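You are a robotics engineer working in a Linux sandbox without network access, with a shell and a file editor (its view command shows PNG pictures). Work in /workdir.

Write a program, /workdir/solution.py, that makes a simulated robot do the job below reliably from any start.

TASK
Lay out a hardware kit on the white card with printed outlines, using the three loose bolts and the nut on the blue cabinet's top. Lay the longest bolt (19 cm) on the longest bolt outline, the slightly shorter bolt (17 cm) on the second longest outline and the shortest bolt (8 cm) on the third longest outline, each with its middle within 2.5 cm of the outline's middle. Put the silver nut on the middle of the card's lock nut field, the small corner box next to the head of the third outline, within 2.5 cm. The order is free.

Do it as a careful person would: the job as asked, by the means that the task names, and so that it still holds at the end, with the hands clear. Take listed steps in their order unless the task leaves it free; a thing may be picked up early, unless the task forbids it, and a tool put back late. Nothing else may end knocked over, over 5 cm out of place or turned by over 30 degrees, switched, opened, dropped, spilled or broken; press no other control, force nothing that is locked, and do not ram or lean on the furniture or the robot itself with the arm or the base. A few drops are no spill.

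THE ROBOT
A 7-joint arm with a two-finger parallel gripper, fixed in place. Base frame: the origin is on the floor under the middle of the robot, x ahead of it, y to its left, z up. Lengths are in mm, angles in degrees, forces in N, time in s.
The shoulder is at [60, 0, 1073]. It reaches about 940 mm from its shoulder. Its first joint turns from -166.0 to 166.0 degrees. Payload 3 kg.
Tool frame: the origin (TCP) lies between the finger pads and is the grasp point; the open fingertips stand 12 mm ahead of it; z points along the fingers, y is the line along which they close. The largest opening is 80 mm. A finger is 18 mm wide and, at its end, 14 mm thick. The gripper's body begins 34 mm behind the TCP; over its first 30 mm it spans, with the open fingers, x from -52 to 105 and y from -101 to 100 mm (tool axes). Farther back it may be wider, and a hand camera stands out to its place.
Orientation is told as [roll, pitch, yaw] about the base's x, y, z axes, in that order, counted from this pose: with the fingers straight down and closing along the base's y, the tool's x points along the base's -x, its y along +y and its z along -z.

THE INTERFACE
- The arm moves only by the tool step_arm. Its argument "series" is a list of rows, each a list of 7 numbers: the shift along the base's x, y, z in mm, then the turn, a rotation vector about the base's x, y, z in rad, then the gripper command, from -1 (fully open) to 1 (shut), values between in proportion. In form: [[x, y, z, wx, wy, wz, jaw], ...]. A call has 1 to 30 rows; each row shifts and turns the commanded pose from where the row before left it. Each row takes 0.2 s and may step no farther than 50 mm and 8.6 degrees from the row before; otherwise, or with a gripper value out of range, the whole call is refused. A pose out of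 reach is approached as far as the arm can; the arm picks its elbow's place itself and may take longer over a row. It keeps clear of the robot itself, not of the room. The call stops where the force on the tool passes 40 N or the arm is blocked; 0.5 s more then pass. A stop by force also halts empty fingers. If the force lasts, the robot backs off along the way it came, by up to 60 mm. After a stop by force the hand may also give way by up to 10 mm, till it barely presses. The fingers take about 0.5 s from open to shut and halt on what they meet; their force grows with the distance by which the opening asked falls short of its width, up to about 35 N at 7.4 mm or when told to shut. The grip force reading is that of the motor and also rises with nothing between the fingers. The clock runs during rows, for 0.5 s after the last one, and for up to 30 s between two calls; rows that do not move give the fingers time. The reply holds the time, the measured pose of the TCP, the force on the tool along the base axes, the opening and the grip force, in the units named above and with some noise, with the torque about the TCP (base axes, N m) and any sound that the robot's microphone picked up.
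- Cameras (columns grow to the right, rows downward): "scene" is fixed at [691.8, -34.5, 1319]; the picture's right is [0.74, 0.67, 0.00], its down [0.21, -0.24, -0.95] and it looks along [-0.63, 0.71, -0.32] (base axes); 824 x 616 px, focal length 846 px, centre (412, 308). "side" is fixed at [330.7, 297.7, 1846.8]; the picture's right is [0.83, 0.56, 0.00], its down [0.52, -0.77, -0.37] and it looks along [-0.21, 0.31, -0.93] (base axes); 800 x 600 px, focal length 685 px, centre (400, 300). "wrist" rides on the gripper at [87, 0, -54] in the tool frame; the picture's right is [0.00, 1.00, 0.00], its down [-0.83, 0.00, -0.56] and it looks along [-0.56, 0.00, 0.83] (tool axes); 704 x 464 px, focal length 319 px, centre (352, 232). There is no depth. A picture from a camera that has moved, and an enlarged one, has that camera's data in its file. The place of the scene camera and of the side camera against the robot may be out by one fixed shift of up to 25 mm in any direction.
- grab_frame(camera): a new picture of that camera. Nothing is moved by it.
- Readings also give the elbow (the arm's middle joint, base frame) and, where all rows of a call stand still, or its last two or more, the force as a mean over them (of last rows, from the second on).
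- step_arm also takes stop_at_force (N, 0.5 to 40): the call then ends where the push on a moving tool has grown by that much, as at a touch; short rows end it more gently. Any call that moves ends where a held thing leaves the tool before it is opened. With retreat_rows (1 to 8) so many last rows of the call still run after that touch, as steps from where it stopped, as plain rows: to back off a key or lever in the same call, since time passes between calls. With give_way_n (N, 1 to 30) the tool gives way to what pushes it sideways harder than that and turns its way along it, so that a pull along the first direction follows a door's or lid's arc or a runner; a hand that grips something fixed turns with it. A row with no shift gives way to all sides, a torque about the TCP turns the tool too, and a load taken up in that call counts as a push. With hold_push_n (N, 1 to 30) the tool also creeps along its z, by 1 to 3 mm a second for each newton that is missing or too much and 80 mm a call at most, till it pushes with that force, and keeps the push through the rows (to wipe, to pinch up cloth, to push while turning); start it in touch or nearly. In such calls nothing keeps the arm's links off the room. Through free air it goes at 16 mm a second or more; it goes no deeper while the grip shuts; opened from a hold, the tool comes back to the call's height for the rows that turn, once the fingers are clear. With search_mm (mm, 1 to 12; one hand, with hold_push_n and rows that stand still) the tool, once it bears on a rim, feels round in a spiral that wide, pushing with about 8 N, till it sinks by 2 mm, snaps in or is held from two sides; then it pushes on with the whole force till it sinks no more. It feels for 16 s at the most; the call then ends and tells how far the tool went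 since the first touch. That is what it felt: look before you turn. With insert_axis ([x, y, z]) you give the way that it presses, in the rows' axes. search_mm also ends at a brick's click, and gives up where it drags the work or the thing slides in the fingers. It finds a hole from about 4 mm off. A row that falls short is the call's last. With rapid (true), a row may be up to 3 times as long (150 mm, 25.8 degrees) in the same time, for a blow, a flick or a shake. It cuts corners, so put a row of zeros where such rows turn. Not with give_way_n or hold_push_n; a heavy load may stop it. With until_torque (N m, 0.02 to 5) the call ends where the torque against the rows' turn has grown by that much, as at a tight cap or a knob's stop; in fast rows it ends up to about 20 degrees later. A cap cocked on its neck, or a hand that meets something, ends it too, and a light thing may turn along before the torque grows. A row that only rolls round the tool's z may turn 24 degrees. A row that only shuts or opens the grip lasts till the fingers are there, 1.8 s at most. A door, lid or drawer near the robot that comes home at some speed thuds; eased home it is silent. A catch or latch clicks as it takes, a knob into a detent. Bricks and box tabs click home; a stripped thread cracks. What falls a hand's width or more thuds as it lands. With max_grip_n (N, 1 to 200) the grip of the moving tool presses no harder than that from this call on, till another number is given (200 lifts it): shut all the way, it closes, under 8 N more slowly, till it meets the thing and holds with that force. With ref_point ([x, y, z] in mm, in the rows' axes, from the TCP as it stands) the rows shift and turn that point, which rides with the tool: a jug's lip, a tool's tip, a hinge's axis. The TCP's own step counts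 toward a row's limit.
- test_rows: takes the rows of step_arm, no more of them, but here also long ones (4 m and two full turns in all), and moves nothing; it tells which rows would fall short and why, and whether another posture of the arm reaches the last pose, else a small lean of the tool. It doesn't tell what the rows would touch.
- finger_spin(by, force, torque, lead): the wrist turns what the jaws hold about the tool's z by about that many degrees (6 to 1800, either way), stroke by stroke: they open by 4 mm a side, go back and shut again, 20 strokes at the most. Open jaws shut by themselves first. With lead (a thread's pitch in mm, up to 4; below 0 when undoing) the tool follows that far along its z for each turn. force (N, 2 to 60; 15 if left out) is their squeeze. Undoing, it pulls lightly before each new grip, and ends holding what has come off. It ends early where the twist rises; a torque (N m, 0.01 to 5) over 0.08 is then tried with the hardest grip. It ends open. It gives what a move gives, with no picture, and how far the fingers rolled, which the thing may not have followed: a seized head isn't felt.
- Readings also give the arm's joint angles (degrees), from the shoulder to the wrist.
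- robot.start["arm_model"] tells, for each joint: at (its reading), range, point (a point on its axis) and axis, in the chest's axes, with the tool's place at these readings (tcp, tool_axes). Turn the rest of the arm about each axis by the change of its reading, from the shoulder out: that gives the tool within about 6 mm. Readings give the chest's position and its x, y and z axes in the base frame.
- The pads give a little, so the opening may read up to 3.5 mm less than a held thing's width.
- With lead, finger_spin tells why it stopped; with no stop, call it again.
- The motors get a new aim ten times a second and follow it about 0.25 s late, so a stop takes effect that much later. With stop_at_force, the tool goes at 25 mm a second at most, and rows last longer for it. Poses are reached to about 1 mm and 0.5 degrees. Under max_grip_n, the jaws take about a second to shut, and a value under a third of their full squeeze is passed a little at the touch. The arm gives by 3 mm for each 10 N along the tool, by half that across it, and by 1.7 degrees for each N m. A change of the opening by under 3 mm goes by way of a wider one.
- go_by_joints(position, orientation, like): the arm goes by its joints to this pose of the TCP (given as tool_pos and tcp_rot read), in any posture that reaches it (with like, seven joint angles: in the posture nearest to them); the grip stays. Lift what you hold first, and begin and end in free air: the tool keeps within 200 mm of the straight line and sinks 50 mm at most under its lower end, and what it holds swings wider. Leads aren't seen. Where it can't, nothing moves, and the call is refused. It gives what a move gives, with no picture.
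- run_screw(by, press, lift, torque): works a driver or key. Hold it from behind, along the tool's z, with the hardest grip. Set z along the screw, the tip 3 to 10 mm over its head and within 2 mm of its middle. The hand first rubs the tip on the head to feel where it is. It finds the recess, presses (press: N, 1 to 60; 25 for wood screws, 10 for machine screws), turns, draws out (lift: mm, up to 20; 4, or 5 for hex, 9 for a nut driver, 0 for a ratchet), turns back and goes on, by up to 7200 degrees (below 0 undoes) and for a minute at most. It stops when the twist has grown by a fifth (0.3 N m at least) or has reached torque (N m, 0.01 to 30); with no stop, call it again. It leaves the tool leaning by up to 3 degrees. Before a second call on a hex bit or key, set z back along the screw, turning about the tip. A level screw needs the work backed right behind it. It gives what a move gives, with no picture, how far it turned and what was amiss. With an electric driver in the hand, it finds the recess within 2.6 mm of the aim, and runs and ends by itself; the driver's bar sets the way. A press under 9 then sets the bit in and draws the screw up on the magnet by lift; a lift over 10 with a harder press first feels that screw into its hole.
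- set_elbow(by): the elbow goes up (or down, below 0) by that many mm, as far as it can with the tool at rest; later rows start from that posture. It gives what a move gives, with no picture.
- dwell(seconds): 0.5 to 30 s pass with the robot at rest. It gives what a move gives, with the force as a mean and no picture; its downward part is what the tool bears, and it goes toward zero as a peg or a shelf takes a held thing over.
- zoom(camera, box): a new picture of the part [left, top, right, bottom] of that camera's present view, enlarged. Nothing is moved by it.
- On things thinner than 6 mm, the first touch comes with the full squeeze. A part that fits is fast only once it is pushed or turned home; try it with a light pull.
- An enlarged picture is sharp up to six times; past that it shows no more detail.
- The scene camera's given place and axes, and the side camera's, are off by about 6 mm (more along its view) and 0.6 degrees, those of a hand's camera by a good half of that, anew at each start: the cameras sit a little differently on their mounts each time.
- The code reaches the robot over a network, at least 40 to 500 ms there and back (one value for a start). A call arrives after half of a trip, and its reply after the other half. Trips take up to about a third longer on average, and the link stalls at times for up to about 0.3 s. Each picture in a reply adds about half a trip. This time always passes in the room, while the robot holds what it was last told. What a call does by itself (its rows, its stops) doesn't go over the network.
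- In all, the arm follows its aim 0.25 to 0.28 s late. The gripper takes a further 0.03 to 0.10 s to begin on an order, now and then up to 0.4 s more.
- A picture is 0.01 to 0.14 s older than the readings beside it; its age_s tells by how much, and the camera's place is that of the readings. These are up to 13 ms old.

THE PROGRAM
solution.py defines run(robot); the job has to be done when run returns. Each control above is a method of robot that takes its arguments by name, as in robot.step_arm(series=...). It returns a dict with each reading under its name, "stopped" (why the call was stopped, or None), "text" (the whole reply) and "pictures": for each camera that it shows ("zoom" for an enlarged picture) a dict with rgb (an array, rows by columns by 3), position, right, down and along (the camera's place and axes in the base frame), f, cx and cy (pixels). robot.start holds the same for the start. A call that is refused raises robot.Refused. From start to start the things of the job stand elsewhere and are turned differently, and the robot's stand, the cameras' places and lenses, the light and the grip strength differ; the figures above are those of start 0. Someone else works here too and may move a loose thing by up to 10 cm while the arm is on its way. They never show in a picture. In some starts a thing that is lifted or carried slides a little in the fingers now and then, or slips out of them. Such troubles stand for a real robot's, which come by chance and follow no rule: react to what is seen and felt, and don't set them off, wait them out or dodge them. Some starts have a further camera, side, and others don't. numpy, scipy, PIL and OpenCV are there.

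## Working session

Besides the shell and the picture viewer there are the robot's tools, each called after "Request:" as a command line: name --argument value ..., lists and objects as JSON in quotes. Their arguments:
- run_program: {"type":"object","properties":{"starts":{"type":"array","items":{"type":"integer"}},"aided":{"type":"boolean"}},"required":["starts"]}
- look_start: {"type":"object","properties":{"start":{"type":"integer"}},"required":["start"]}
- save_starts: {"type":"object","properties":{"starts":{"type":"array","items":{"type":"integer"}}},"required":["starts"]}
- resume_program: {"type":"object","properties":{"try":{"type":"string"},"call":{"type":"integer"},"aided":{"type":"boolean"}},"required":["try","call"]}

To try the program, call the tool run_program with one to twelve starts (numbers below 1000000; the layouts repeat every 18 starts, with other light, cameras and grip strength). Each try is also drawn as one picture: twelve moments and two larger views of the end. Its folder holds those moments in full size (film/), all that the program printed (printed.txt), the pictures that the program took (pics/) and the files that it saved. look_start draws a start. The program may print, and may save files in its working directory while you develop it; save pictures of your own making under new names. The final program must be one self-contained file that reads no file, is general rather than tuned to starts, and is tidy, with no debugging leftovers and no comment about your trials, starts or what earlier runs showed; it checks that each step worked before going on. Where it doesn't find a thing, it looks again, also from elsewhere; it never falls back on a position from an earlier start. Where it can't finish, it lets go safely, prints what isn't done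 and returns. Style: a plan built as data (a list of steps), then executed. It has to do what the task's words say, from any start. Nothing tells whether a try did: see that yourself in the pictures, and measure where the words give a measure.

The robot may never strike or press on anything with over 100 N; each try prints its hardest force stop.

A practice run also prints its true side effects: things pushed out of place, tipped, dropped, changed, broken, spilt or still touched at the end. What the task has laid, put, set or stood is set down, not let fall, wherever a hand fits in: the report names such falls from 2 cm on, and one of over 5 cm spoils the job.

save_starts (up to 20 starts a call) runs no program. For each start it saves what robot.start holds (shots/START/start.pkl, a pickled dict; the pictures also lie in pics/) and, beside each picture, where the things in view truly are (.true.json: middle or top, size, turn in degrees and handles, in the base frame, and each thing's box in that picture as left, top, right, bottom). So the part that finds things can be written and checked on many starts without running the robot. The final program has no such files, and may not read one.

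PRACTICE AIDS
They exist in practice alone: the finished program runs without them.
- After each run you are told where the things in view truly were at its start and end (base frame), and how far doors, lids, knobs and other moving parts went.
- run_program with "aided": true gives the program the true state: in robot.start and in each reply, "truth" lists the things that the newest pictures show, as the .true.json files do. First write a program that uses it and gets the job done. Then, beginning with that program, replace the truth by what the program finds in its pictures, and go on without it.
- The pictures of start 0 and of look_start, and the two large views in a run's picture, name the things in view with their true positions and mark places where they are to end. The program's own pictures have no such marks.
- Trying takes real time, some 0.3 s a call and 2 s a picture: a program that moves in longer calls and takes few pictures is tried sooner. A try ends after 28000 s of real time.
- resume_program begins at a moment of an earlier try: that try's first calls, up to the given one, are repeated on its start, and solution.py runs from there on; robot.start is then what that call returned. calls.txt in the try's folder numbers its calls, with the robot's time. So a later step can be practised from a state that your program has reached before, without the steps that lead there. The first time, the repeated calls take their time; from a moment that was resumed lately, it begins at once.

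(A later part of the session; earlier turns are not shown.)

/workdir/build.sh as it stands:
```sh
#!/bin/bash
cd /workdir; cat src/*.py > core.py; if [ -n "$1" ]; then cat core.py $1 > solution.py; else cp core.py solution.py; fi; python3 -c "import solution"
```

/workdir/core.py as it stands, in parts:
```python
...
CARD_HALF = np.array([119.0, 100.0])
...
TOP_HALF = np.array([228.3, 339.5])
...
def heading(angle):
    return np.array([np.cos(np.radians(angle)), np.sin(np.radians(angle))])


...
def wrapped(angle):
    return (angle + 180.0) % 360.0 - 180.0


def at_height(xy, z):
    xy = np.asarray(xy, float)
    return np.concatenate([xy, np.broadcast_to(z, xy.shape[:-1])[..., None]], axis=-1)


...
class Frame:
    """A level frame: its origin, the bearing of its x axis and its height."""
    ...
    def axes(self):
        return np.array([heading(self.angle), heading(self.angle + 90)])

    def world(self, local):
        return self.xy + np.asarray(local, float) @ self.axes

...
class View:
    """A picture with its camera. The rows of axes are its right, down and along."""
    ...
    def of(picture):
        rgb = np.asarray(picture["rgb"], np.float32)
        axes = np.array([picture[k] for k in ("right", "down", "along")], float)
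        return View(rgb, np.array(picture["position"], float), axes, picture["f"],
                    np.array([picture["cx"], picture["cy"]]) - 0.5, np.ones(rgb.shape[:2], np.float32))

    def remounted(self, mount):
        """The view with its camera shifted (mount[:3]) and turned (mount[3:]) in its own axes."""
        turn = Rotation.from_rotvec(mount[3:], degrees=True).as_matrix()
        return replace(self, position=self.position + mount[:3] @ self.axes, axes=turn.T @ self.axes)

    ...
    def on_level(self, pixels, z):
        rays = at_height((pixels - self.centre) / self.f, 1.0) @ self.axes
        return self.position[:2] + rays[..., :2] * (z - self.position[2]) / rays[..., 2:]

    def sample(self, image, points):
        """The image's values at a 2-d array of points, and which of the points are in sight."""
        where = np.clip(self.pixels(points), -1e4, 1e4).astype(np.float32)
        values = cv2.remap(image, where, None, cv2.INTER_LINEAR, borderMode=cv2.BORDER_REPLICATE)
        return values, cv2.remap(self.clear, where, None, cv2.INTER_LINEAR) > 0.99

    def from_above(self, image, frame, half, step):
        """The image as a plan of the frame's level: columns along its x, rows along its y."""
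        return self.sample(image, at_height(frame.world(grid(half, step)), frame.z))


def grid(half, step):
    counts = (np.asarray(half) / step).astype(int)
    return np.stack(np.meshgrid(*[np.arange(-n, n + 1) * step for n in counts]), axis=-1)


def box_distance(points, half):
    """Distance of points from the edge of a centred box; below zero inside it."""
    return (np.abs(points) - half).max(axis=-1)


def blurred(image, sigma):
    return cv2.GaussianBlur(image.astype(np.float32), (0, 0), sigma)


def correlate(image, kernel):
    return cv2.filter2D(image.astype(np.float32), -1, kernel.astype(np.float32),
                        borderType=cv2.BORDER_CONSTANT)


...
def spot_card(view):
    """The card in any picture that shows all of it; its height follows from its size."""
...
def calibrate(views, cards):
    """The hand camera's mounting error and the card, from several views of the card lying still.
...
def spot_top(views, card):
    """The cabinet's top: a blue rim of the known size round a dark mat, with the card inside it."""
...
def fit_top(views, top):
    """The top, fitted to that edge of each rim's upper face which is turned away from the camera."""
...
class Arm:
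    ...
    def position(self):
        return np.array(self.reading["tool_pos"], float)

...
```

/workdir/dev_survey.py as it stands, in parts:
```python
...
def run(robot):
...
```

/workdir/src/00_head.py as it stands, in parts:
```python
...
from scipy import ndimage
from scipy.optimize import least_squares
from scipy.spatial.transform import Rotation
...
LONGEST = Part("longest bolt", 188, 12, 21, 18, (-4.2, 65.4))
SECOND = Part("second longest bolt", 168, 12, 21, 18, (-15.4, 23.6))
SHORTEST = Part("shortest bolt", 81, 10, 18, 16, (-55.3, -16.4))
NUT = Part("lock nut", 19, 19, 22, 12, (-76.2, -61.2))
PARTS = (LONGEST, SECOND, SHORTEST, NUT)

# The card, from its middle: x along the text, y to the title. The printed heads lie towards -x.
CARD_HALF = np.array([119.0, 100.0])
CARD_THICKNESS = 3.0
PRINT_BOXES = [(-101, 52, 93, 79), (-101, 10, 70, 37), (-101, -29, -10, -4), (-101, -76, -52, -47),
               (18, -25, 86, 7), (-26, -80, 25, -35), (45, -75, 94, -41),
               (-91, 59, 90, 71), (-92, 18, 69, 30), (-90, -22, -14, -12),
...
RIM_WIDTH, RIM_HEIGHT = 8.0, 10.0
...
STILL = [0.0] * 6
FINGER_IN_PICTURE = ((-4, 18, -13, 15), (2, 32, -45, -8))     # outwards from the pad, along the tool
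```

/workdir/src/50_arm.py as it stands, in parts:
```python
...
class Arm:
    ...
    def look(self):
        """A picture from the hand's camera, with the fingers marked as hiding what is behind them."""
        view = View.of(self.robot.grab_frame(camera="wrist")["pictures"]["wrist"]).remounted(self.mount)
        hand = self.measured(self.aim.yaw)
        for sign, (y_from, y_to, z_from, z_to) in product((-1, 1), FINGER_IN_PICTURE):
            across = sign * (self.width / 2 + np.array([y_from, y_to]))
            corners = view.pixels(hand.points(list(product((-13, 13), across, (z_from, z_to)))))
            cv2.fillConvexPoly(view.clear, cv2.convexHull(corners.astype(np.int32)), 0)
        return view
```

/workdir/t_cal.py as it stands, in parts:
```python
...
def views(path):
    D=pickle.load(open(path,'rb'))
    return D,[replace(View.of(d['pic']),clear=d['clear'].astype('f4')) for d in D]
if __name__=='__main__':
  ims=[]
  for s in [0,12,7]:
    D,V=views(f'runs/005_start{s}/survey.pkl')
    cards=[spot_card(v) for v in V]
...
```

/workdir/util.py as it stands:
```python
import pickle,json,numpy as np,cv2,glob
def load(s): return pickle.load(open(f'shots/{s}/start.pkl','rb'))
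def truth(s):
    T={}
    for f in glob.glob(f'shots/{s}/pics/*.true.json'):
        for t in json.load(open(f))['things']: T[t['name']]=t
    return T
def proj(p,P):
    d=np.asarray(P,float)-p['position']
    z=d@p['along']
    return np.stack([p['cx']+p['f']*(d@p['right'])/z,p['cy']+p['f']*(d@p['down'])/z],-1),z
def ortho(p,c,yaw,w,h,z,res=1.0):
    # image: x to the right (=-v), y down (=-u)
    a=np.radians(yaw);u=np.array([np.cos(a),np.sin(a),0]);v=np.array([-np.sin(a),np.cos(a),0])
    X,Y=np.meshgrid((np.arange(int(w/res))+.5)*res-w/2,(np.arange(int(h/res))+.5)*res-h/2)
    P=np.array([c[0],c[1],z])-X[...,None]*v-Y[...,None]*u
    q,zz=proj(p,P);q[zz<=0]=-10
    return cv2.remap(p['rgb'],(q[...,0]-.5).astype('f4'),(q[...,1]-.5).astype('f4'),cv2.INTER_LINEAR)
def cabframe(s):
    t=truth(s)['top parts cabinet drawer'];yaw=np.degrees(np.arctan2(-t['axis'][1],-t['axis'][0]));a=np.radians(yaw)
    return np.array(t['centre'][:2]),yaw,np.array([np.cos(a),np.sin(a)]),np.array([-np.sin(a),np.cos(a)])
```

View /workdir/o.png

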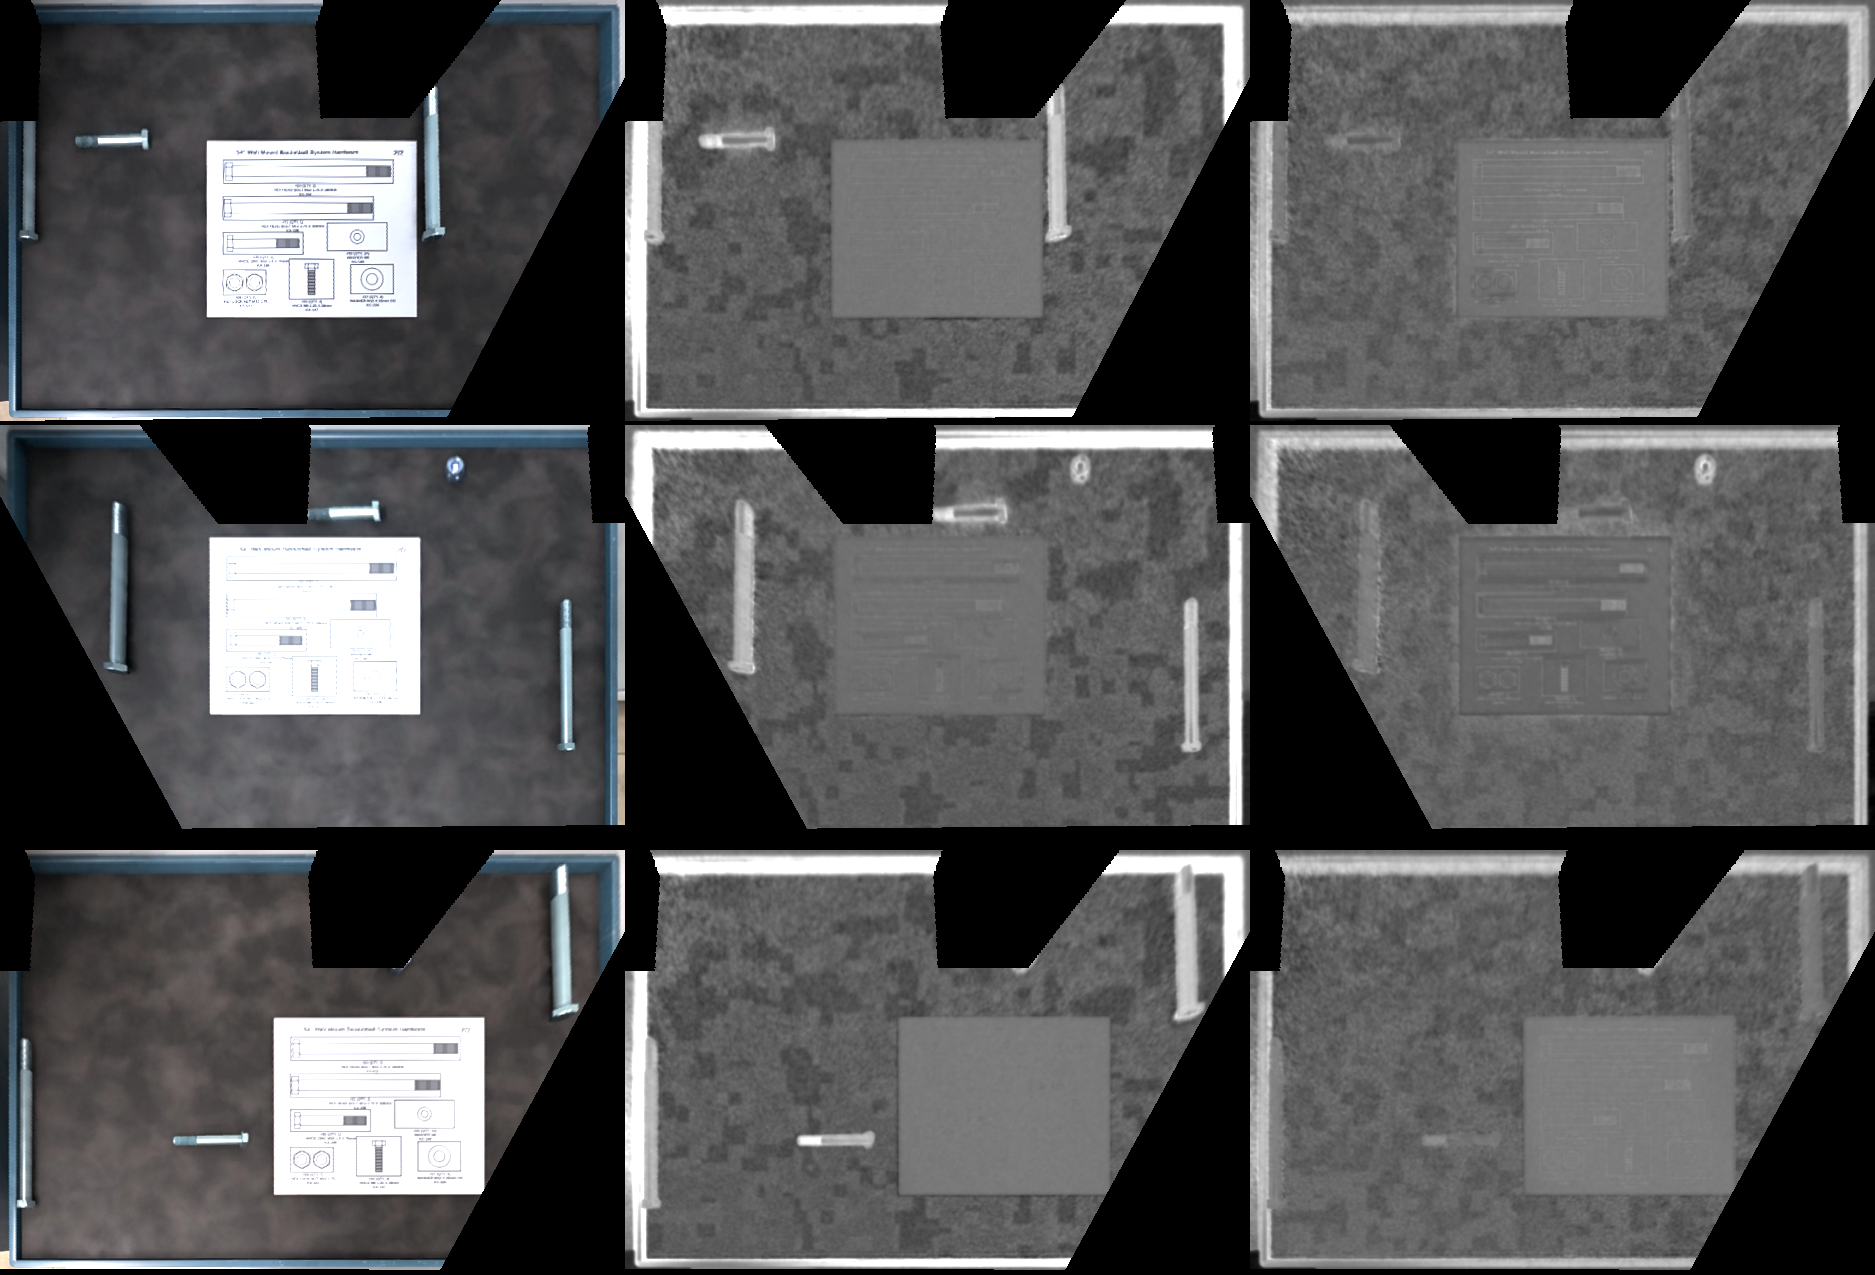

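```bash
cd /workdir; cat > t_stat.py <<'E'
from core import *
from util import *
for s in range(18):
    d=load(s);T=truth(s);o=f'{s:2d}'
    v=View.of(d['pictures']['wrist']);v.clear[325:]=0
    card=spot_card(v)
    if card is None: continue
    top=spot_top([v],card)
    if top is None: print(s,'no top');continue
    top,n=fit_top([v],top)
    L=np.log(blurred(v.rgb,0.8)+8);F=np.dstack([L[...,1]-L[...,0],L[...,2]-L[...,1],v.rgb.mean(2)])
    def st(P):
        x,seen=v.sample(F,P);x=x[seen]
        return np.median(x,0) if len(x)>20 else None
    g=grid(TOP_HALF-20,4);ref=st(at_height(top.world(g),top.z));ref0=ref.copy();ref[2]=0
    def show(n,P):
        x=st(P)
        return '' if x is None else f' {n} {100*(x-ref)[0]:.0f},{100*(x-ref)[1]:.0f},{x[2]:.0f}'
    o+=f' mat {ref0[2]:.0f}'+show('card',at_height(card.world(grid(CARD_HALF-5,2)),card.z))
    g=grid(TOP_HALF,2);e=box_distance(g,TOP_HALF);o+=show('rim',at_height(top.world(g[(e<-2)&(e>-6)][None]),top.z+10))
    dl=card.xy-T['next kit card']['centre'][:2] if 'next kit card' in T else 0
    for n,k,h in [('XL','counted extra long bolt',(90,4)),('L','counted long bolt',(80,4)),('M','spare medium bolt',(38,3)),('N','counted lock nut',(6,6))]:
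        t=T[k];o+=show(n,at_height(Frame(np.array(t['centre'][:2])+dl,t['yaw'],0).world(grid(h,1)),card.z+4))
    print(o)
E
python3 t_stat.py
```

```text
 0 mat 45 card 4,3,208 rim 31,14,76 XL 15,4,70 M 13,2,89
 2 mat 47 card 4,3,215 rim 30,14,83 M 13,3,158
 3 mat 52 card 3,1,203 rim 26,12,59 XL -1,0,24 L 5,4,17 M 11,2,114 N 14,14,58
 4 mat 52 card 4,3,209 rim 31,14,81 XL 14,4,93 L 18,4,102
 5 mat 54 card 2,2,212 rim 30,15,82 XL 13,4,111
 6 mat 65 card 1,0,252 rim 28,13,88 XL 14,4,103 L 17,4,140 M 13,3,170 N 14,14,142
 7 mat 51 card 4,3,225 rim 32,15,89 XL 15,4,90 M 15,3,135
 9 mat 55 card 3,4,223 rim 29,13,89 XL 15,4,84
10 mat 50 card 3,4,213 rim 29,14,84
11 mat 47 card 2,1,217 rim 28,13,72 XL 15,5,108 L 17,3,102 N 14,13,91
12 mat 48 card 3,2,208 rim 30,14,88 XL 14,4,92 L 17,3,124
13 mat 47 card 3,3,190 rim 25,12,61 XL 14,4,91 M 6,-2,166
17 mat 47 card 3,4,227 rim 29,14,76 XL 14,5,88 L 17,4,116 M 12,3,141 N 14,15,101
```

```bash
cd /workdir; cat > src/30_parts.py <<'E'


# ---------------------------------------------------------------- the parts

@dataclass(frozen=True, eq=False)
class Lying:
    """A part at rest: its middle, and the bearing from its tip to its head."""
    part: Part
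    xy: np.ndarray
    angle: float = 0.0

    def along(self, offset):
        return self.xy + np.multiply.outer(offset, heading(self.angle))

    def distance(self, points):
        """Level distance from points to its outline."""
        local = Frame(self.xy, self.angle, 0.0).local(points)
        part = self.part
        if not part.is_bolt:
            return np.linalg.norm(local, axis=-1) - part.head / 2
        head = box_distance(local - [(part.length - HEAD_LENGTH) / 2, 0], [HEAD_LENGTH / 2, part.head / 2])
        return np.minimum(head, box_distance(local, [part.length / 2, part.shank / 2]))


@dataclass(frozen=True, eq=False)
class Scene:
    """The cabinet's top at the mat's level, the card at its own, and the parts where last seen."""
    top: Frame
    card: Frame
    parts: dict

    def ground(self, points, margin=0.0):
        on_card = box_distance(self.card.local(points), CARD_HALF) < margin
        return np.where(on_card, self.card.z, self.top.z)

    def axis_height(self, lying, offset=0.0):
        """Height of a part's axis at an offset from its middle: a bolt rests on its head and its tip."""
        part = lying.part
        if not part.is_bolt:
            return float(self.ground(lying.xy)) + part.height / 2
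        tip, head = self.ground(lying.along(np.array([-0.47, 0.47]) * part.length))
        ends = [tip + part.shank / 2, head + part.height / 2]
        at = np.interp([0.0, offset], [-part.length / 2, part.length / 2], ends)
        return at[1] + max(0.0, self.ground(lying.xy) + part.shank / 2 - at[0])

    def goal(self, part):
        return Lying(part, self.card.world(part.field), self.card.angle + 180)

    def with_part(self, lying):
        return replace(self, parts={**self.parts, lying.part: lying})

    def without(self, part):
        return replace(self, parts={p: lying for p, lying in self.parts.items() if p != part})


@dataclass(frozen=True, eq=False)
class Evidence:
    """For each pixel of a view, whether it shows a bolt or the nut: 1 for yes, -1 for no."""
    view: View
    bolt: np.ndarray
    nut: np.ndarray

    def of(self, part):
        return self.bolt if part.is_bolt else self.nut


def weigh_pixels(view, scene):
    """Bolts are greener and the nut is bluer than the grey mat and card; both shine on the mat."""
    pixels = np.moveaxis(np.indices(view.clear.shape)[::-1], 0, -1).astype(np.float32)
    top, card = scene.top, scene.card
    inside = [box_distance(top.local(view.on_level(pixels, top.z + h)), TOP_HALF) for h in (0, RIM_HEIGHT, 22)]
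    downwards = at_height((pixels - view.centre) / view.f, 1.0) @ view.axes[:, 2] < -0.25
    clear = (view.clear > 0) & downwards & (np.minimum(inside[0], inside[2]) < 0)
    within_rim = clear & (np.maximum(inside[0], inside[1]) < -RIM_WIDTH - 3)
    from_card = box_distance(card.local(view.on_level(pixels, card.z)), CARD_HALF)
    mat = within_rim & (from_card > 5)

    light = np.log(blurred(view.rgb, 0.8) + 8)
    tints = np.diff(light, axis=2) - CARD_TINT * (from_card < 0)[..., None]
    neutral = within_rim & (view.rgb[..., 1] < 245)
    if neutral.sum() < 500:
        return Evidence(replace(view, clear=0 * view.clear), 0 * view.clear, 0 * view.clear)
    green, blue = np.moveaxis(tints - np.median(tints[neutral], axis=0), -1, 0)
    green = green + CARD_TINT / 3 * (from_card < 0)
    mat_light = blurred(light[..., 1] * mat, 25) / (blurred(mat, 25) + 1e-6)
    shine = np.where(mat, (light[..., 1] - mat_light - 0.55) / 0.15, -1)
    bluer = blue - 0.4 * green
    nut = np.minimum((blue - 0.06) / 0.03, (bluer - np.where(within_rim, 0.015, 0.06)) / 0.02)
    bolt = np.maximum((green - 0.07) / 0.03, shine)
    bolt = np.minimum(bolt, (np.where(within_rim, 0.045, 0.005) - bluer) / 0.015)
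    bolt, nut = (np.clip(weight, -1, 1).astype(np.float32) for weight in (bolt, nut))
    return Evidence(replace(view, clear=clear.astype(np.float32)), bolt, nut)


def silhouette(lying, points, slopes):
    """Distance from the part's outline of rays through points at its axis's level, with these slopes."""
    part, frame = lying.part, Frame(lying.xy, lying.angle, 0.0)
    local, slopes = frame.local(points), slopes @ frame.axes.T
    if not part.is_bolt:
        rise = (local * slopes).sum(axis=1) / ((slopes ** 2).sum(axis=1) + 1e-9)
        rise = np.clip(rise, -part.height / 2, part.height / 4)
        return np.linalg.norm(local - slopes * rise[:, None], axis=1) - (part.shank + part.head) / 4
    stretch = 1 + slopes[:, 1] ** 2
    across = np.abs(local[:, 1]) / np.sqrt(stretch)
    along = local[:, 0] - slopes[:, 0] * slopes[:, 1] * local[:, 1] / stretch

    def cylinder(middle, length, radius):
        chord = np.sqrt(np.maximum(radius ** 2 - across ** 2, 0) / stretch)
        return np.maximum(across - radius, np.abs(along - middle) - length / 2 - np.abs(slopes[:, 0]) * chord)

    return np.minimum(cylinder(0, part.length, part.shank / 2),
                      cylinder((part.length - HEAD_LENGTH) / 2, HEAD_LENGTH, (part.height + part.head) / 4))


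@dataclass(frozen=True, eq=False)
class Match:
    lying: Lying
    score: float        # evidence inside its outline, in square mm
    fill: float         # mean evidence in what is seen of its outline
    seen: float         # share in sight of its outline with a margin round it


def fit_part(guess, evidence, scene, slide=12.0):
    """The part's place near a guess at which its outline best covers the evidence."""
    part, frame = guess.part, Frame(guess.xy, guess.angle, 0.0)
    patch = frame.world(grid([part.length / 2 + slide + 16, 26], 1.0))
    z = scene.axis_height(guess)
    samples = [item.view.sample(item.of(part), at_height(patch, z)) for item in evidence]
    sightings = np.sum([seen for _, seen in samples], axis=0)
    if sightings.sum() == 0:
        return Match(guess, 0.0, 0.0, 0.0)
    points = np.concatenate([patch[seen] for _, seen in samples])
    values = np.concatenate([weights[seen] for weights, seen in samples])
    shares = np.concatenate([1.0 / sightings[seen] for _, seen in samples])
    slopes = np.concatenate([(patch[seen] - item.view.position[:2]) / (item.view.position[2] - z)
                             for item, (_, seen) in zip(evidence, samples)])

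    def placed(q):
        return Lying(part, frame.world(q[:2]), guess.angle + np.degrees(q[2] / part.length) * part.is_bolt)

    def cover(q):
        return np.clip(0.5 - silhouette(placed(q), points, slopes) / 2, 0, 1) * shares

    def cost(q):
        return 0.05 * (q @ q) - cover(q) @ values

    first = min((np.array([shift, 0.0, 0.0]) for shift in np.arange(-slide, slide + 1, 4)), key=cost)
    simplex = np.vstack([first, first + 2.5 * np.eye(3)])
    q = minimize(cost, first, method="Nelder-Mead", options=dict(initial_simplex=simplex, xatol=0.15, fatol=1)).x
    lying, covered = placed(q), cover(q)
    near = (lying.distance(patch) < 9) & (box_distance(scene.top.local(patch), TOP_HALF) < -RIM_WIDTH)
    seen = (sightings[near] > 0).sum() / max(near.sum(), 1)
    return Match(lying, float(covered @ values), float(covered @ values / (covered.sum() + 1)), float(seen))


def evidence_plan(evidence, part, level, step):
    plans = [item.view.from_above(item.of(part), level, TOP_HALF, step) for item in evidence]
    return sum(plan * seen for plan, seen in plans) / np.maximum(sum(seen * 1.0 for _, seen in plans), 1)


def rod_guesses(plan, level, step):
    """Middle, bearing and length of each straight run of bolt pixels in a plan of the top."""
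    cells, window = grid(TOP_HALF, step), grid([36, 36], step)
    angles = np.arange(0, 180, 4.0)
    bars = [box_distance(Frame(np.zeros(2), angle, 0.0).local(window), [32, 4]) < 0 for angle in angles]
    responses = np.array([correlate(plan, bar / bar.sum()) for bar in bars])
    strength, direction = responses.max(axis=0), angles[responses.argmax(axis=0)]
    offsets = np.arange(-200, 201, 2.0)
    rods = []
    while len(rods) < 5 and strength.max() > 0.1:
        peak = np.unravel_index(strength.argmax(), strength.shape)
        runs = []
        for turn in np.arange(-5, 5.1, 1):
            line = Frame(cells[peak], direction[peak] + turn, 0.0)
            strip = line.world(np.stack(np.meshgrid(offsets, [-3, 0, 3]), axis=-1))
            index = (strip - cells[0, 0])[..., ::-1] / step
            profile = ndimage.map_coordinates(plan, np.moveaxis(index, -1, 0), order=1, cval=-1).mean(axis=0)
            total = np.cumsum(profile - 0.02)
            middle = len(offsets) // 2
            first, last = total[:middle].argmin(), middle + total[middle:].argmax()
            runs.append((total[last] - total[first], line, offsets[first], offsets[last]))
        _, line, first, last = max(runs, key=lambda run: run[0])
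        rod = Frame(line.world([(first + last) / 2, 0]), line.angle, 0.0)
        strength[box_distance(rod.local(cells), [(last - first) / 2, 0]) < 14] = -1
        rods.append((level.world(rod.xy), level.angle + rod.angle, last - first))
    return rods


def find_parts(evidence, scene):
    """The best match for each part that the views show, wholly or in part."""
    step, level = 2.0, replace(scene.top, z=scene.top.z + 8)
    matches = []
    for xy, angle, length in rod_guesses(evidence_plan(evidence, LONGEST, level, step), level, step):
        fits = [fit_part(Lying(part, xy, angle + turn), evidence, scene, 8 + abs(length - part.length) / 2)
                for part, turn in product(PARTS, (0, 180)) if part.is_bolt and abs(length - part.length) < 65]
        matches += sorted(fits, key=lambda match: match.score)[-1:]
    disc = np.linalg.norm(grid([10, 10], step), axis=-1) < 10
    spots = correlate(evidence_plan(evidence, NUT, level, step) + 1, disc / disc.sum())
    spots *= evidence_plan(evidence, NUT, level, step) != 0
    peak = np.unravel_index(spots.argmax(), spots.shape)
    matches.append(fit_part(Lying(NUT, level.world(grid(TOP_HALF, step)[peak])), evidence, scene, 0))
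    matches = sorted((match for match in matches if match.fill > MIN_FILL), key=lambda match: (is_whole(match), match.score))
    return {match.lying.part: match for match in matches}


def is_whole(match):
    return match.seen > 0.97
E
python3 - <<'E'
s=open('src/00_head.py').read()
s=s.replace("import least_squares","import least_squares, minimize")
s=s.replace("PARTS = (LONGEST, SECOND, SHORTEST, NUT)\n","PARTS = (LONGEST, SECOND, SHORTEST, NUT)\nHEAD_LENGTH = 7.5\nMIN_FILL = 0.2          # least mean evidence in a part's outline\n")
s=s.replace("CARD_THICKNESS = 3.0\n","CARD_THICKNESS = 3.0\nCARD_TINT = 0.03        # how much greener and bluer than the mat it is, in log ratios\n")
open('src/00_head.py','w').write(s)
E
./build.sh dev_survey.py
cat > t_parts.py <<'E'
from t_cal import *
NAMES={LONGEST:'counted extra long bolt',SECOND:'counted long bolt',SHORTEST:'spare medium bolt',NUT:'counted lock nut'}
def rep(found,T,dl=0):
    o=''
    for p in PARTS:
        t=T.get(NAMES[p])
        if p not in found: o+=' |   --  ';continue
        m=found[p]
        if t is None: o+=f' | ?? f{m.fill:.2f} s{m.seen:.2f}';continue
        e=Frame(np.array(t['centre'][:2])+dl,t['yaw'],0).local(m.lying.xy)
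        o+=f" | {e[0]:.1f},{e[1]:.1f} {wrapped(m.lying.angle-t['yaw']-180)*p.is_bolt:.1f} f{m.fill:.2f} s{m.seen:.2f}"
    return o
if __name__=='__main__':
  for s in [0,12,7]:
    D,V=views(f'runs/005_start{s}/survey.pkl')
    cards=[spot_card(v) for v in V]
    m,card,worst=calibrate(V,cards)
    V=[v.remounted(m) for v in V]
    top,n=fit_top(V,spot_top(V,card));sc=Scene(top,card,{})
    t=time.time();E=[weigh_pixels(v,sc) for v in V];t1=time.time()
    print(s,'all',rep(find_parts(E,sc),truth(s)),round(t1-t,1),round(time.time()-t1,1))
    for e in E: print('     ',rep(find_parts([e],sc),truth(s)))
  for s in range(18):
    v=View.of(load(s)['pictures']['wrist']);v.clear[325:]=0;T=truth(s)
    card=spot_card(v)
    if card is None or 'next kit card' not in T: continue
    top,n=fit_top([v],spot_top([v],card));sc=Scene(top,card,{})
    print(s,rep(find_parts([weigh_pixels(v,sc)],sc),T,card.xy-T['next kit card']['centre'][:2]))
E
python3 t_parts.py
```

```text
0 all  | -2.1,0.4 -178.9 f0.83 s1.00 | 11.7,450.9 -179.1 f0.86 s1.00 | 0.6,-0.2 1.2 f0.91 s1.00 | -0.4,-2.0 0.0 f0.89 s1.00 1.4 3.1
       |   --   | 1.1,0.5 -0.0 f0.97 s1.00 | 92.8,70.6 -90.1 f0.90 s0.66 | -1.6,-2.1 0.0 f0.89 s1.00
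       | 2.2,-0.3 -0.2 f0.94 s0.74 | 1.6,0.2 0.8 f0.99 s0.93 | -0.5,-0.6 1.6 f0.99 s1.00 |   --  
       | 68.3,2.3 3.6 f0.48 s0.74 | 1.3,0.7 -0.1 f0.96 s1.00 | 1.8,-0.1 1.4 f0.88 s1.00 | -0.6,-3.2 0.0 f0.96 s1.00
       |   --   | 0.4,-0.4 -0.0 f0.99 s0.87 | -359.5,5.0 93.5 f0.96 s0.93 |   --  
       |   --   | -0.6,0.6 -0.2 f0.96 s0.77 | 93.8,71.0 -92.4 f0.91 s0.98 | 0.0,-1.8 0.0 f0.87 s1.00
12 all  | 0.7,-0.3 -0.4 f0.96 s1.00 | 0.2,-0.5 0.4 f0.98 s1.00 | -0.1,0.6 1.9 f0.97 s1.00 | -1.3,1.5 -0.0 f0.93 s1.00 1.9 3.4
       | 1.6,-0.5 -0.6 f0.99 s0.91 | -0.4,-0.7 0.5 f0.99 s0.99 | -0.8,0.2 3.5 f1.00 s1.00 | -2.3,2.5 -0.0 f0.99 s1.00
       | 1.2,-0.6 -0.0 f0.96 s1.00 |   --   | 0.7,2.5 0.7 f0.89 s0.36 | 0.3,4.0 -0.0 f0.87 s0.61
       | 0.9,-0.1 -0.6 f0.96 s1.00 | 0.3,-0.2 0.3 f0.97 s1.00 | 253.0,136.9 -95.8 f0.97 s1.00 | -2.0,0.1 -0.0 f0.94 s1.00
       | -0.8,-0.8 -0.1 f0.96 s0.82 | 1.2,-1.1 1.2 f0.98 s0.62 | -249.2,167.1 -87.8 f0.97 s0.92 | 0.8,2.6 -0.0 f0.84 s0.71
       | -0.3,0.8 -1.1 f0.97 s0.75 | 87.7,500.9 -1.6 f0.97 s0.82 | 0.4,0.3 0.6 f0.96 s1.00 |   --  
7 all  | 2.0,-0.4 -0.5 f0.67 s1.00 | 2.1,-0.2 0.6 f0.92 s1.00 | 0.5,-0.2 0.4 f0.89 s1.00 | -0.6,-0.5 -0.0 f0.93 s1.00 1.9 3.4
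       | 2.0,-0.3 -0.4 f0.78 s1.00 | 3.6,0.0 0.0 f0.98 s0.80 | 1.0,-0.4 0.9 f0.91 s1.00 | -1.2,-1.5 -0.0 f0.90 s1.00
       | 1.1,-0.0 -0.0 f0.87 s1.00 | 2.1,-0.3 1.4 f0.93 s0.99 | -0.3,-0.4 0.7 f0.96 s1.00 | -0.4,1.5 -0.0 f0.68 s0.40
       |   --   | 3.1,-0.4 -0.0 f0.91 s1.00 | 0.7,-0.2 0.3 f0.88 s1.00 | -1.5,-1.3 -0.0 f0.98 s1.00
       |   --   | 2.3,-0.9 0.0 f0.98 s0.67 | -395.2,-196.2 93.7 f0.95 s0.91 | -0.0,-0.4 -0.0 f0.91 s0.58
       | 1.8,-1.0 -2.5 f0.55 s0.97 |   --   | 1.7,-0.1 -0.3 f0.84 s1.00 | 0.1,-1.4 -0.0 f0.93 s1.00
0  | 4.8,0.7 -0.2 f0.94 s1.00 |   --   | -1.4,-3.3 4.7 f0.99 s1.00 | 345.2,-257.0 0.0 f0.28 s0.44
3  |   --   | -9.4,-9.3 1.3 f0.99 s1.00 | 6.1,4.8 2.5 f0.99 s1.00 | 7.3,-0.3 -0.0 f0.91 s1.00
4  |   --   | 242.7,459.3 -0.5 f0.93 s1.00 | 538.8,108.6 92.6 f0.21 s0.98 |   --  
5  | 2.5,0.2 -0.5 f0.91 s0.90 |   --   | -322.6,60.8 91.1 f0.61 s0.46 | 211.8,190.2 -0.0 f0.41 s0.34
6  | -7.4,58.3 -179.5 f0.34 s1.00 | 2.2,-0.4 0.2 f0.78 s0.84 | -0.8,0.4 2.1 f0.97 s1.00 | 1.2,1.9 -0.0 f0.92 s1.00
7  | 3.7,2.2 0.0 f0.83 s1.00 |   --   | -1.5,-1.3 2.2 f0.98 s1.00 |   --  
9  | 4.0,0.8 -1.6 f0.96 s0.89 |   --   | 189.3,98.3 92.8 f0.94 s0.86 |   --  
10  |   --   |   --   | 107.4,-6.3 -22.9 f0.80 s0.13 |   --  
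11  |   --   | -77.0,422.9 -0.6 f0.90 s0.47 | -525.9,75.3 -84.7 f0.95 s0.52 | 0.9,0.1 -0.0 f0.82 s0.80
12  |   --   | -0.5,0.3 0.7 f0.99 s0.77 | -251.3,233.6 -78.0 f0.95 s0.72 |   --  
13  | 3.3,0.8 -0.1 f0.91 s0.97 |   --   | 0.3,-1.2 4.3 f0.98 s1.00 |   --  
17  |   --   | 0.5,1.4 2.3 f0.99 s0.71 | -1.4,-1.0 2.9 f0.98 s1.00 | 1.7,-3.2 0.0 f0.93 s1.00
```

```bash
cd /workdir; cat > t_ev.py <<'E'
from t_cal import *
ims=[]
for s in [0,7]:
    D,V=views(f'runs/005_start{s}/survey.pkl')
    cards=[spot_card(v) for v in V]
    m,card,worst=calibrate(V,cards)
    V=[v.remounted(m) for v in V]
    top,n=fit_top(V,spot_top(V,card));sc=Scene(top,card,{})
    E=[weigh_pixels(v,sc) for v in V]
    fr=Frame(top.world([0,310]),top.angle,top.z+8)
    col=[]
    for e in E[:3]+E[4:]:
        a,seen=e.view.from_above(e.view.rgb,fr,[230,32],.5);b,_=e.view.from_above(e.bolt,fr,[230,32],.5)
        col.append(np.hstack([np.clip(a*2,0,255),np.repeat((127+127*b*seen)[...,None],3,2)]))
    ims+=col
    print(rod_guesses(evidence_plan(E,LONGEST,replace(top,z=top.z+8),2.),replace(top,z=top.z+8),2.))
cv2.imwrite('o.png',np.vstack(ims)[...,::-1].astype('u1'))
E
python3 t_ev.py
```

```text
[(array([427.25047832, 451.5991257 ]), np.float64(44.9756010595594), np.float64(176.0)), (array([194.09500957, 721.88662609]), np.float64(133.9756010595594), np.float64(88.0)), (array([113.88182598, 772.31338876]), np.float64(43.9756010595594), np.float64(190.0)), (array([112.5814906, 778.5718716]), np.float64(51.9756010595594), np.float64(196.0)), (array([147.74323329, 816.54367253]), np.float64(48.9756010595594), np.float64(220.0))]
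[(array([620.88056712, 439.91625921]), np.float64(43.94359441840586), np.float64(174.0)), (array([188.87221227, 562.42309116]), np.float64(136.94359441840587), np.float64(86.0)), (array([ 73.23356273, 742.19232781]), np.float64(47.94359441840586), np.float64(246.0)), (array([158.23651199, 834.13127109]), np.float64(45.94359441840586), np.float64(280.0)), (array([ -2.78090316, 663.8769963 ]), np.float64(88.94359441840587), np.float64(34.0))]
```

View /workdir/o.png

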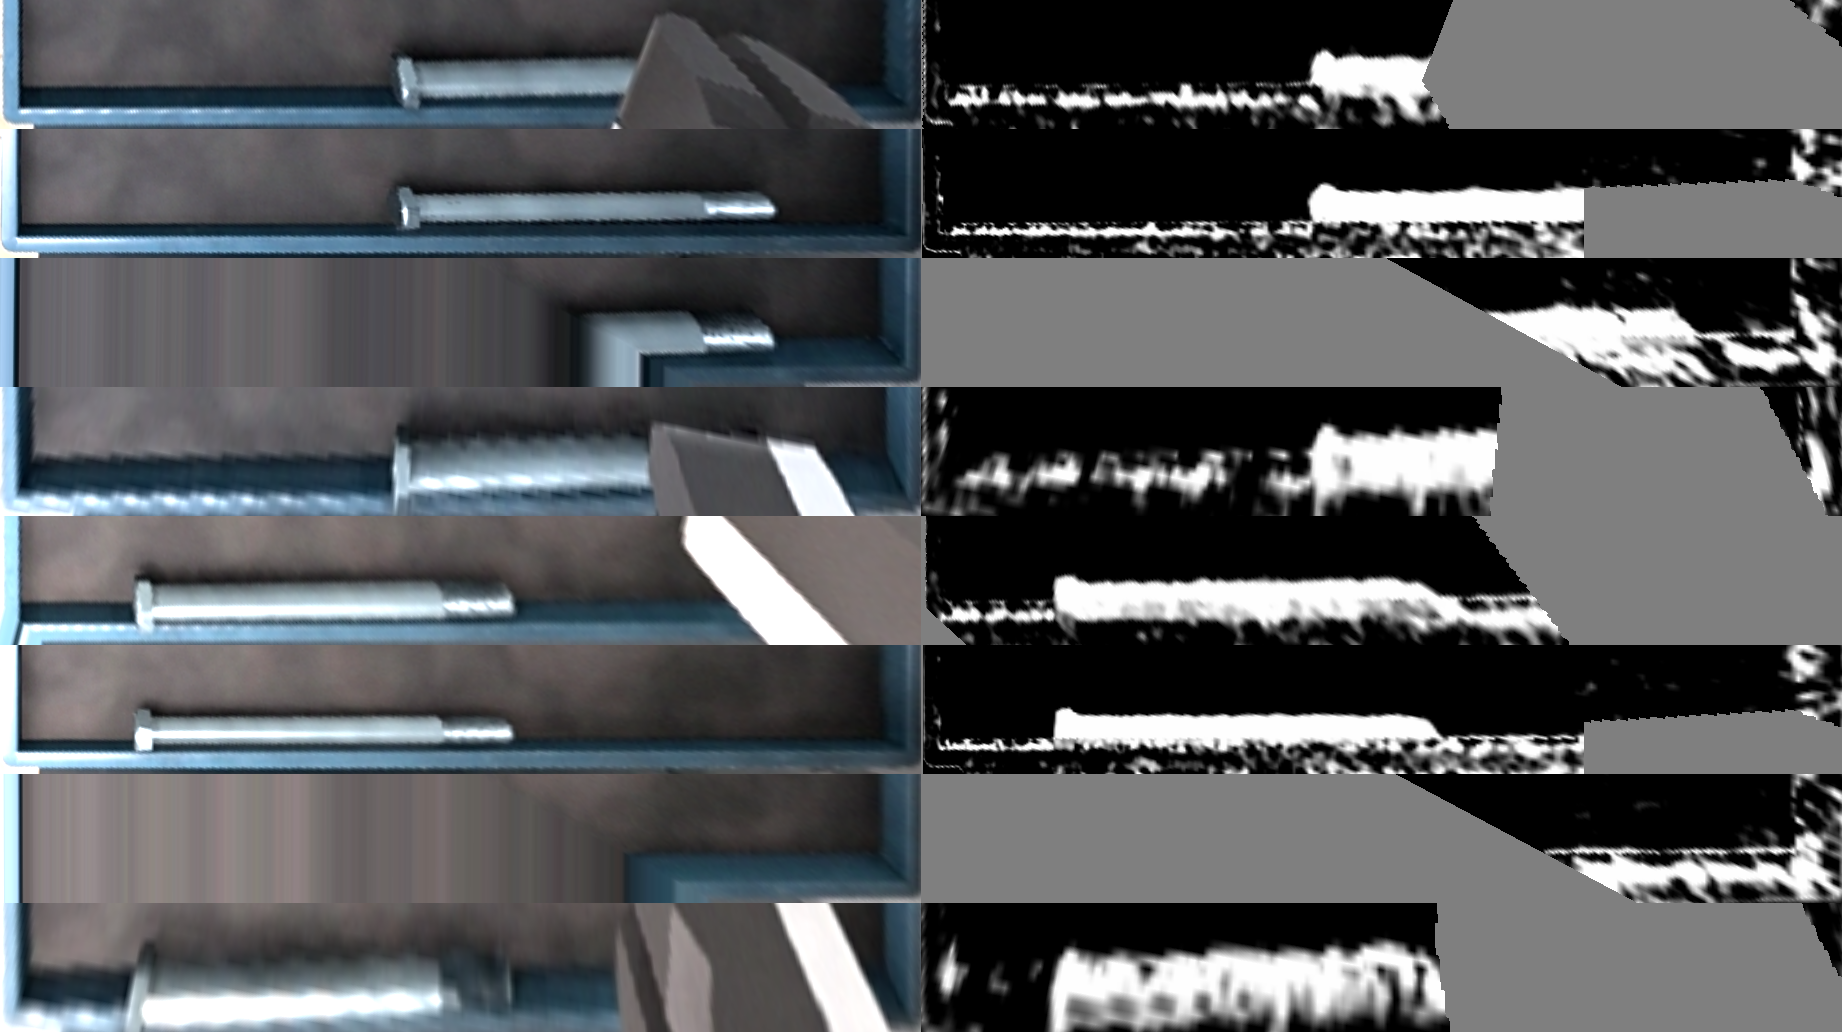

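```bash
cd /workdir; python3 - <<'E'
s=open('src/30_parts.py').read()
s=s.replace('''    bolt = np.minimum(bolt, (np.where(within_rim, 0.045, 0.005) - bluer) / 0.015)
''','''    bolt = np.minimum(bolt, np.where(within_rim, (0.045 - bluer) / 0.015, (0.27 - green - blue) / 0.04))
''')
s=s.replace('''    seen: float         # share in sight of its outline with a margin round it
''','''    seen: float         # share in sight of its outline with a margin round it
    lead: float = np.inf    # of its score over any other way to name the bolts in sight

    @property
    def sure(self):
        return self.seen > 0.95 and self.lead > 50
''')
s=s.replace('''def fit_part(guess, evidence, scene, slide=12.0):
    """The part's place near a guess at which its outline best covers the evidence."""''','''def fit_part(guess, evidence, scene, slide, others=()):
    """The part's place near a guess at which its outline best covers the evidence.

    What the other bolts account for counts neither for it nor against it.
    """''')
s=s.replace('''    shares = np.concatenate([1.0 / sightings[seen] for _, seen in samples])
''','''    shares = np.concatenate([1.0 / sightings[seen] for _, seen in samples])
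    for other in others:
        values[(other.distance(points) < 2) & (values > 0)] = 0
''')
i=s.index('def find_parts')
s=s[:i]+'''def find_bolts(evidence, scene):
    """Names the rods in sight so that the bolts' outlines cover the most evidence."""
    step, level = 2.0, replace(scene.top, z=scene.top.z + 8)
    rods = rod_guesses(evidence_plan(evidence, LONGEST, level, step), level, step)
    bolts = [part for part in PARTS if part.is_bolt]
    fits = {}
    for (index, rod), part in product(enumerate(rods), bolts):
        slide = 6 + abs(rod.part.length - part.length) / 2
        others = [other for other in rods if other is not rod]
        match = max((fit_part(Lying(part, rod.xy, rod.angle + turn), evidence, scene, slide, others)
                     for turn in (0, 180)), key=lambda match: match.score)
        if match.fill > MIN_FILL and match.score > 250:
            fits[part, index] = match
    namings = []
    for choice in product([None, *range(len(rods))], repeat=len(bolts)):
        pairs = {(part, index) for part, index in zip(bolts, choice) if index is not None}
        if pairs <= fits.keys() and len({index for _, index in pairs}) == len(pairs):
            namings.append((sum(fits[pair].score for pair in pairs), pairs))
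    best, pairs = max(namings, key=lambda naming: naming[0])
    return {pair[0]: replace(fits[pair], lead=best - max(total for total, other in namings if pair not in other))
            for pair in pairs}


def find_nut(evidence, scene):
    step, level = 2.0, replace(scene.top, z=scene.top.z + 6)
    disc = np.linalg.norm(grid([10, 10], step), axis=-1) < 10
    spots = correlate(np.maximum(evidence_plan(evidence, NUT, level, step), -0.3), disc)
    peak = np.unravel_index(spots.argmax(), spots.shape)
    match = fit_part(Lying(NUT, level.world(grid(TOP_HALF, step)[peak])), evidence, scene, 0)
    return {NUT: match} if match.fill > MIN_FILL and match.score > 80 else {}


def find_parts(evidence, scene):
    """A match for each part that the views show, wholly or in part."""
    return {**find_bolts(evidence, scene), **find_nut(evidence, scene)}
'''
s=s.replace('''    """Middle, bearing and length of each straight run of bolt pixels in a plan of the top."""''','''    """Each straight run of bolt pixels in a plan of the top, as a headless bolt of that length."""''')
s=s.replace("while len(rods) < 5 and strength.max() > 0.1:","while len(rods) < 4 and strength.max() > 0.2:")
s=s.replace('''        strength[box_distance(rod.local(cells), [(last - first) / 2, 0]) < 14] = -1
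        rods.append((level.world(rod.xy), level.angle + rod.angle, last - first))
''','''        strength[box_distance(rod.local(cells), [(last - first) / 2, 0]) < 14] = -1
        strength[peak] = -1
        rod = Lying(replace(LONGEST, length=last - first, head=LONGEST.shank), level.world(rod.xy), level.angle + rod.angle)
        axis = rod.along(np.linspace(-0.5, 0.5, 20) * rod.part.length)
        if rod.part.length > 40 and all(np.mean(other.distance(axis) < 3) < 0.5 for other in rods):
            rods.append(rod)
''')
open('src/30_parts.py','w').write(s)
s=open('src/00_head.py').read()
s=s.replace("((-4, 18, -13, 15), (2, 32, -45, -8))","((-2.5, 16, -11, 13.5), (3, 30, -45, -8))")
open('src/00_head.py','w').write(s)
s=open('src/50_arm.py').read()
s=s.replace("product((-13, 13)","product((-11.5, 11.5)")
open('src/50_arm.py','w').write(s)
s=open('t_parts.py').read()
s=s.replace('''f{m.fill:.2f} s{m.seen:.2f}"''','''f{m.fill:.2f} s{m.seen:.2f} {'SURE' if m.sure else ''}{min(m.lead,999):.0f}"''')
s=s.replace("m,card,worst=calibrate(V,cards)","m,card,worst=calibrate([V[i] for i in (0,3,4)],[cards[i] for i in (0,3,4)]);print(m.round(2),card)")
open('t_parts.py','w').write(s)
E
./build.sh dev_survey.py; python3 t_parts.py
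```

```text
[-1.62  1.63  5.3  -0.05  0.03 -0.49] Frame(xy=array([283.48884984, 495.9059185 ]), angle=np.float64(315.3239320753379), z=np.float64(964.0204726096996))
0 all  | -1.3,-0.7 -1.1 f0.85 s1.00 SURE363 | 1.4,0.9 0.2 f0.96 s1.00 SURE363 | 1.1,1.5 1.7 f0.90 s1.00 SURE999 | 0.4,-3.2 0.0 f0.90 s1.00 SURE999 2.0 5.1
       | 0.5,-0.9 -0.6 f0.89 s0.32 83 | 1.9,0.9 0.3 f0.97 s1.00 SURE244 | 0.8,0.9 1.5 f0.96 s0.51 83 | -0.8,-3.6 0.0 f0.89 s1.00 SURE999
       | 1.0,0.1 0.1 f0.96 s0.74 1 | 3.4,0.7 1.0 f0.99 s0.94 1 | 0.4,-0.0 2.3 f0.99 s1.00 SURE999 |   --  
       | -5.3,-1.7 -0.8 f0.87 s0.44 240 | 1.2,1.3 0.1 f0.96 s1.00 SURE240 | 1.9,2.5 1.6 f0.87 s1.00 SURE638 | 0.8,-3.6 0.0 f0.96 s1.00 SURE999
       | 17.4,-38.4 91.3 f0.86 s0.58 1 | 1.5,0.0 0.3 f0.99 s0.87 1 |   --   |   --  
       | 3.7,-449.3 0.2 f0.96 s0.72 0 | -4.8,448.2 -2.8 f0.46 s0.54 0 | 98.9,74.3 -93.5 f0.57 s0.99 SURE337 | 0.6,-3.1 0.0 f0.87 s1.00 SURE999
[ 2.81 -1.65 -5.14  0.26  0.23 -0.08] Frame(xy=array([682.50874874, 149.60168174]), angle=np.float64(269.7373072477153), z=np.float64(963.4918348172988))
12 all  | 1.6,-0.6 -0.7 f0.96 s1.00 SURE535 | -1.1,-0.7 0.2 f0.97 s1.00 SURE535 | -1.2,0.4 1.4 f0.97 s1.00 SURE999 | -0.6,2.6 -0.0 f0.93 s1.00 SURE999 1.9 8.7
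       | 2.6,-0.6 -0.8 f0.99 s0.91 234 | -1.8,-1.1 0.3 f0.99 s0.99 SURE234 | -1.7,0.3 3.0 f1.00 s1.00 SURE999 | -1.2,3.5 -0.0 f0.99 s1.00 SURE999
       | 1.6,-0.9 -0.3 f0.96 s1.00 SURE201 |   --   |   --   | 2.3,4.8 -0.0 f0.88 s0.61 999
       | 2.6,-0.2 -1.0 f0.96 s1.00 SURE519 | -0.6,-0.2 0.0 f0.97 s1.00 SURE519 | -1.0,-0.2 2.9 f0.99 s0.94 999 | -1.7,1.2 -0.0 f0.94 s1.00 SURE999
       | 0.4,-0.8 -0.5 f0.97 s0.82 43 | -0.2,-1.0 0.8 f0.98 s0.62 43 | -2.0,1.6 -0.9 f0.95 s0.81 908 | 1.8,3.5 -0.0 f0.84 s0.71 999
       | 1.1,2.6 -1.3 f0.45 s0.74 8 | 88.8,496.6 179.6 f0.51 s0.79 8 | -0.7,0.2 0.5 f0.96 s1.00 SURE999 |   --  
[ 2.2  -1.47  2.51 -0.09 -0.29 -0.14] Frame(xy=array([350.92625661, 455.2205412 ]), angle=np.float64(314.82661551376987), z=np.float64(963.2940299687269))
7 all  | 1.1,0.0 -0.9 f0.73 s1.00 SURE262 | 1.6,-0.5 0.8 f0.90 s1.00 SURE262 | 0.6,-0.5 0.2 f0.89 s1.00 SURE907 | -0.9,-0.3 -0.0 f0.93 s1.00 SURE999 1.9 6.2
       | 1.9,0.1 -1.0 f0.90 s1.00 SURE224 | 3.2,-0.5 0.1 f0.98 s0.80 224 | 1.1,-0.8 0.8 f0.91 s1.00 SURE641 | -1.5,-1.4 -0.0 f0.90 s1.00 SURE999
       | 1.2,-0.1 -0.3 f0.91 s1.00 SURE443 | 1.2,-0.7 1.5 f0.90 s0.99 SURE443 | -0.3,-0.2 0.9 f0.96 s1.00 SURE904 | -0.5,2.1 -0.0 f0.71 s0.38 999
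       |   --   | 2.6,-0.6 0.1 f0.91 s1.00 SURE141 | 1.1,-0.6 0.1 f0.88 s1.00 SURE914 | -1.9,-1.2 -0.0 f0.98 s1.00 SURE999
       | 214.2,-599.6 -0.0 f0.98 s0.67 1 | -220.0,434.7 90.3 f0.86 s0.40 1 |   --   | -0.3,-0.3 -0.0 f0.90 s0.58 999
       | -29.2,23.0 175.7 f0.48 s1.00 SURE999 | -214.3,602.8 -6.1 f0.26 s1.00 SURE999 | 2.0,-0.4 -0.2 f0.84 s1.00 SURE964 | -0.0,-1.2 -0.0 f0.93 s1.00 SURE999
0  | 5.0,0.7 -0.2 f0.94 s1.00 SURE161 |   --   | -1.4,-3.3 4.6 f0.99 s1.00 SURE855 |   --  
3  | -6.2,15.4 0.5 f0.91 s0.47 117 | -9.3,-9.3 1.3 f0.99 s1.00 SURE117 | 6.2,4.8 2.5 f0.99 s1.00 SURE999 | 7.3,-0.3 -0.0 f0.91 s1.00 SURE999
4  |   --   | 242.7,459.3 -0.4 f0.93 s1.00 7 |   --   |   --  
5  | 2.5,0.2 -0.4 f0.91 s0.90 31 |   --   |   --   |   --  
6  | 4.3,-1.2 -0.4 f0.95 s0.95 173 | 2.2,-0.4 0.2 f0.78 s0.84 173 | -0.8,0.4 2.1 f0.97 s1.00 SURE851 | 1.2,2.0 -0.0 f0.92 s1.00 SURE999
7  | 3.9,2.9 -0.1 f0.91 s1.00 SURE186 |   --   | -1.3,-1.3 2.0 f0.98 s1.00 SURE999 |   --  
9  | 4.1,0.8 -1.6 f0.96 s0.89 5 | -330.2,235.9 91.4 f0.55 s1.00 5 |   --   |   --  
10  | -322.6,-83.6 91.7 f0.43 s1.00 3 |   --   |   --   |   --  
11  | 1.2,0.1 179.4 f0.90 s0.44 0 | 2.0,2.9 3.9 f0.93 s0.28 0 |   --   | 0.9,0.1 -0.0 f0.83 s0.80 999
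12  | -111.5,-497.8 0.4 f0.39 s0.71 1 | -0.9,-2.4 1.0 f0.44 s0.75 1 | 250.8,133.4 -91.6 f0.98 s0.75 93 |   --  
13  | 3.4,0.8 -0.1 f0.91 s0.97 SURE161 | 66.3,503.5 -92.9 f0.32 s1.00 SURE157 | 0.4,-3.6 6.3 f0.64 s1.00 SURE157 |   --  
17  | -0.2,-1.4 0.3 f0.92 s0.30 0 | 0.6,1.4 2.7 f0.98 s0.71 0 | -1.5,-0.9 2.9 f0.98 s1.00 SURE999 | 1.7,-3.2 0.0 f0.93 s1.00 SURE999
```

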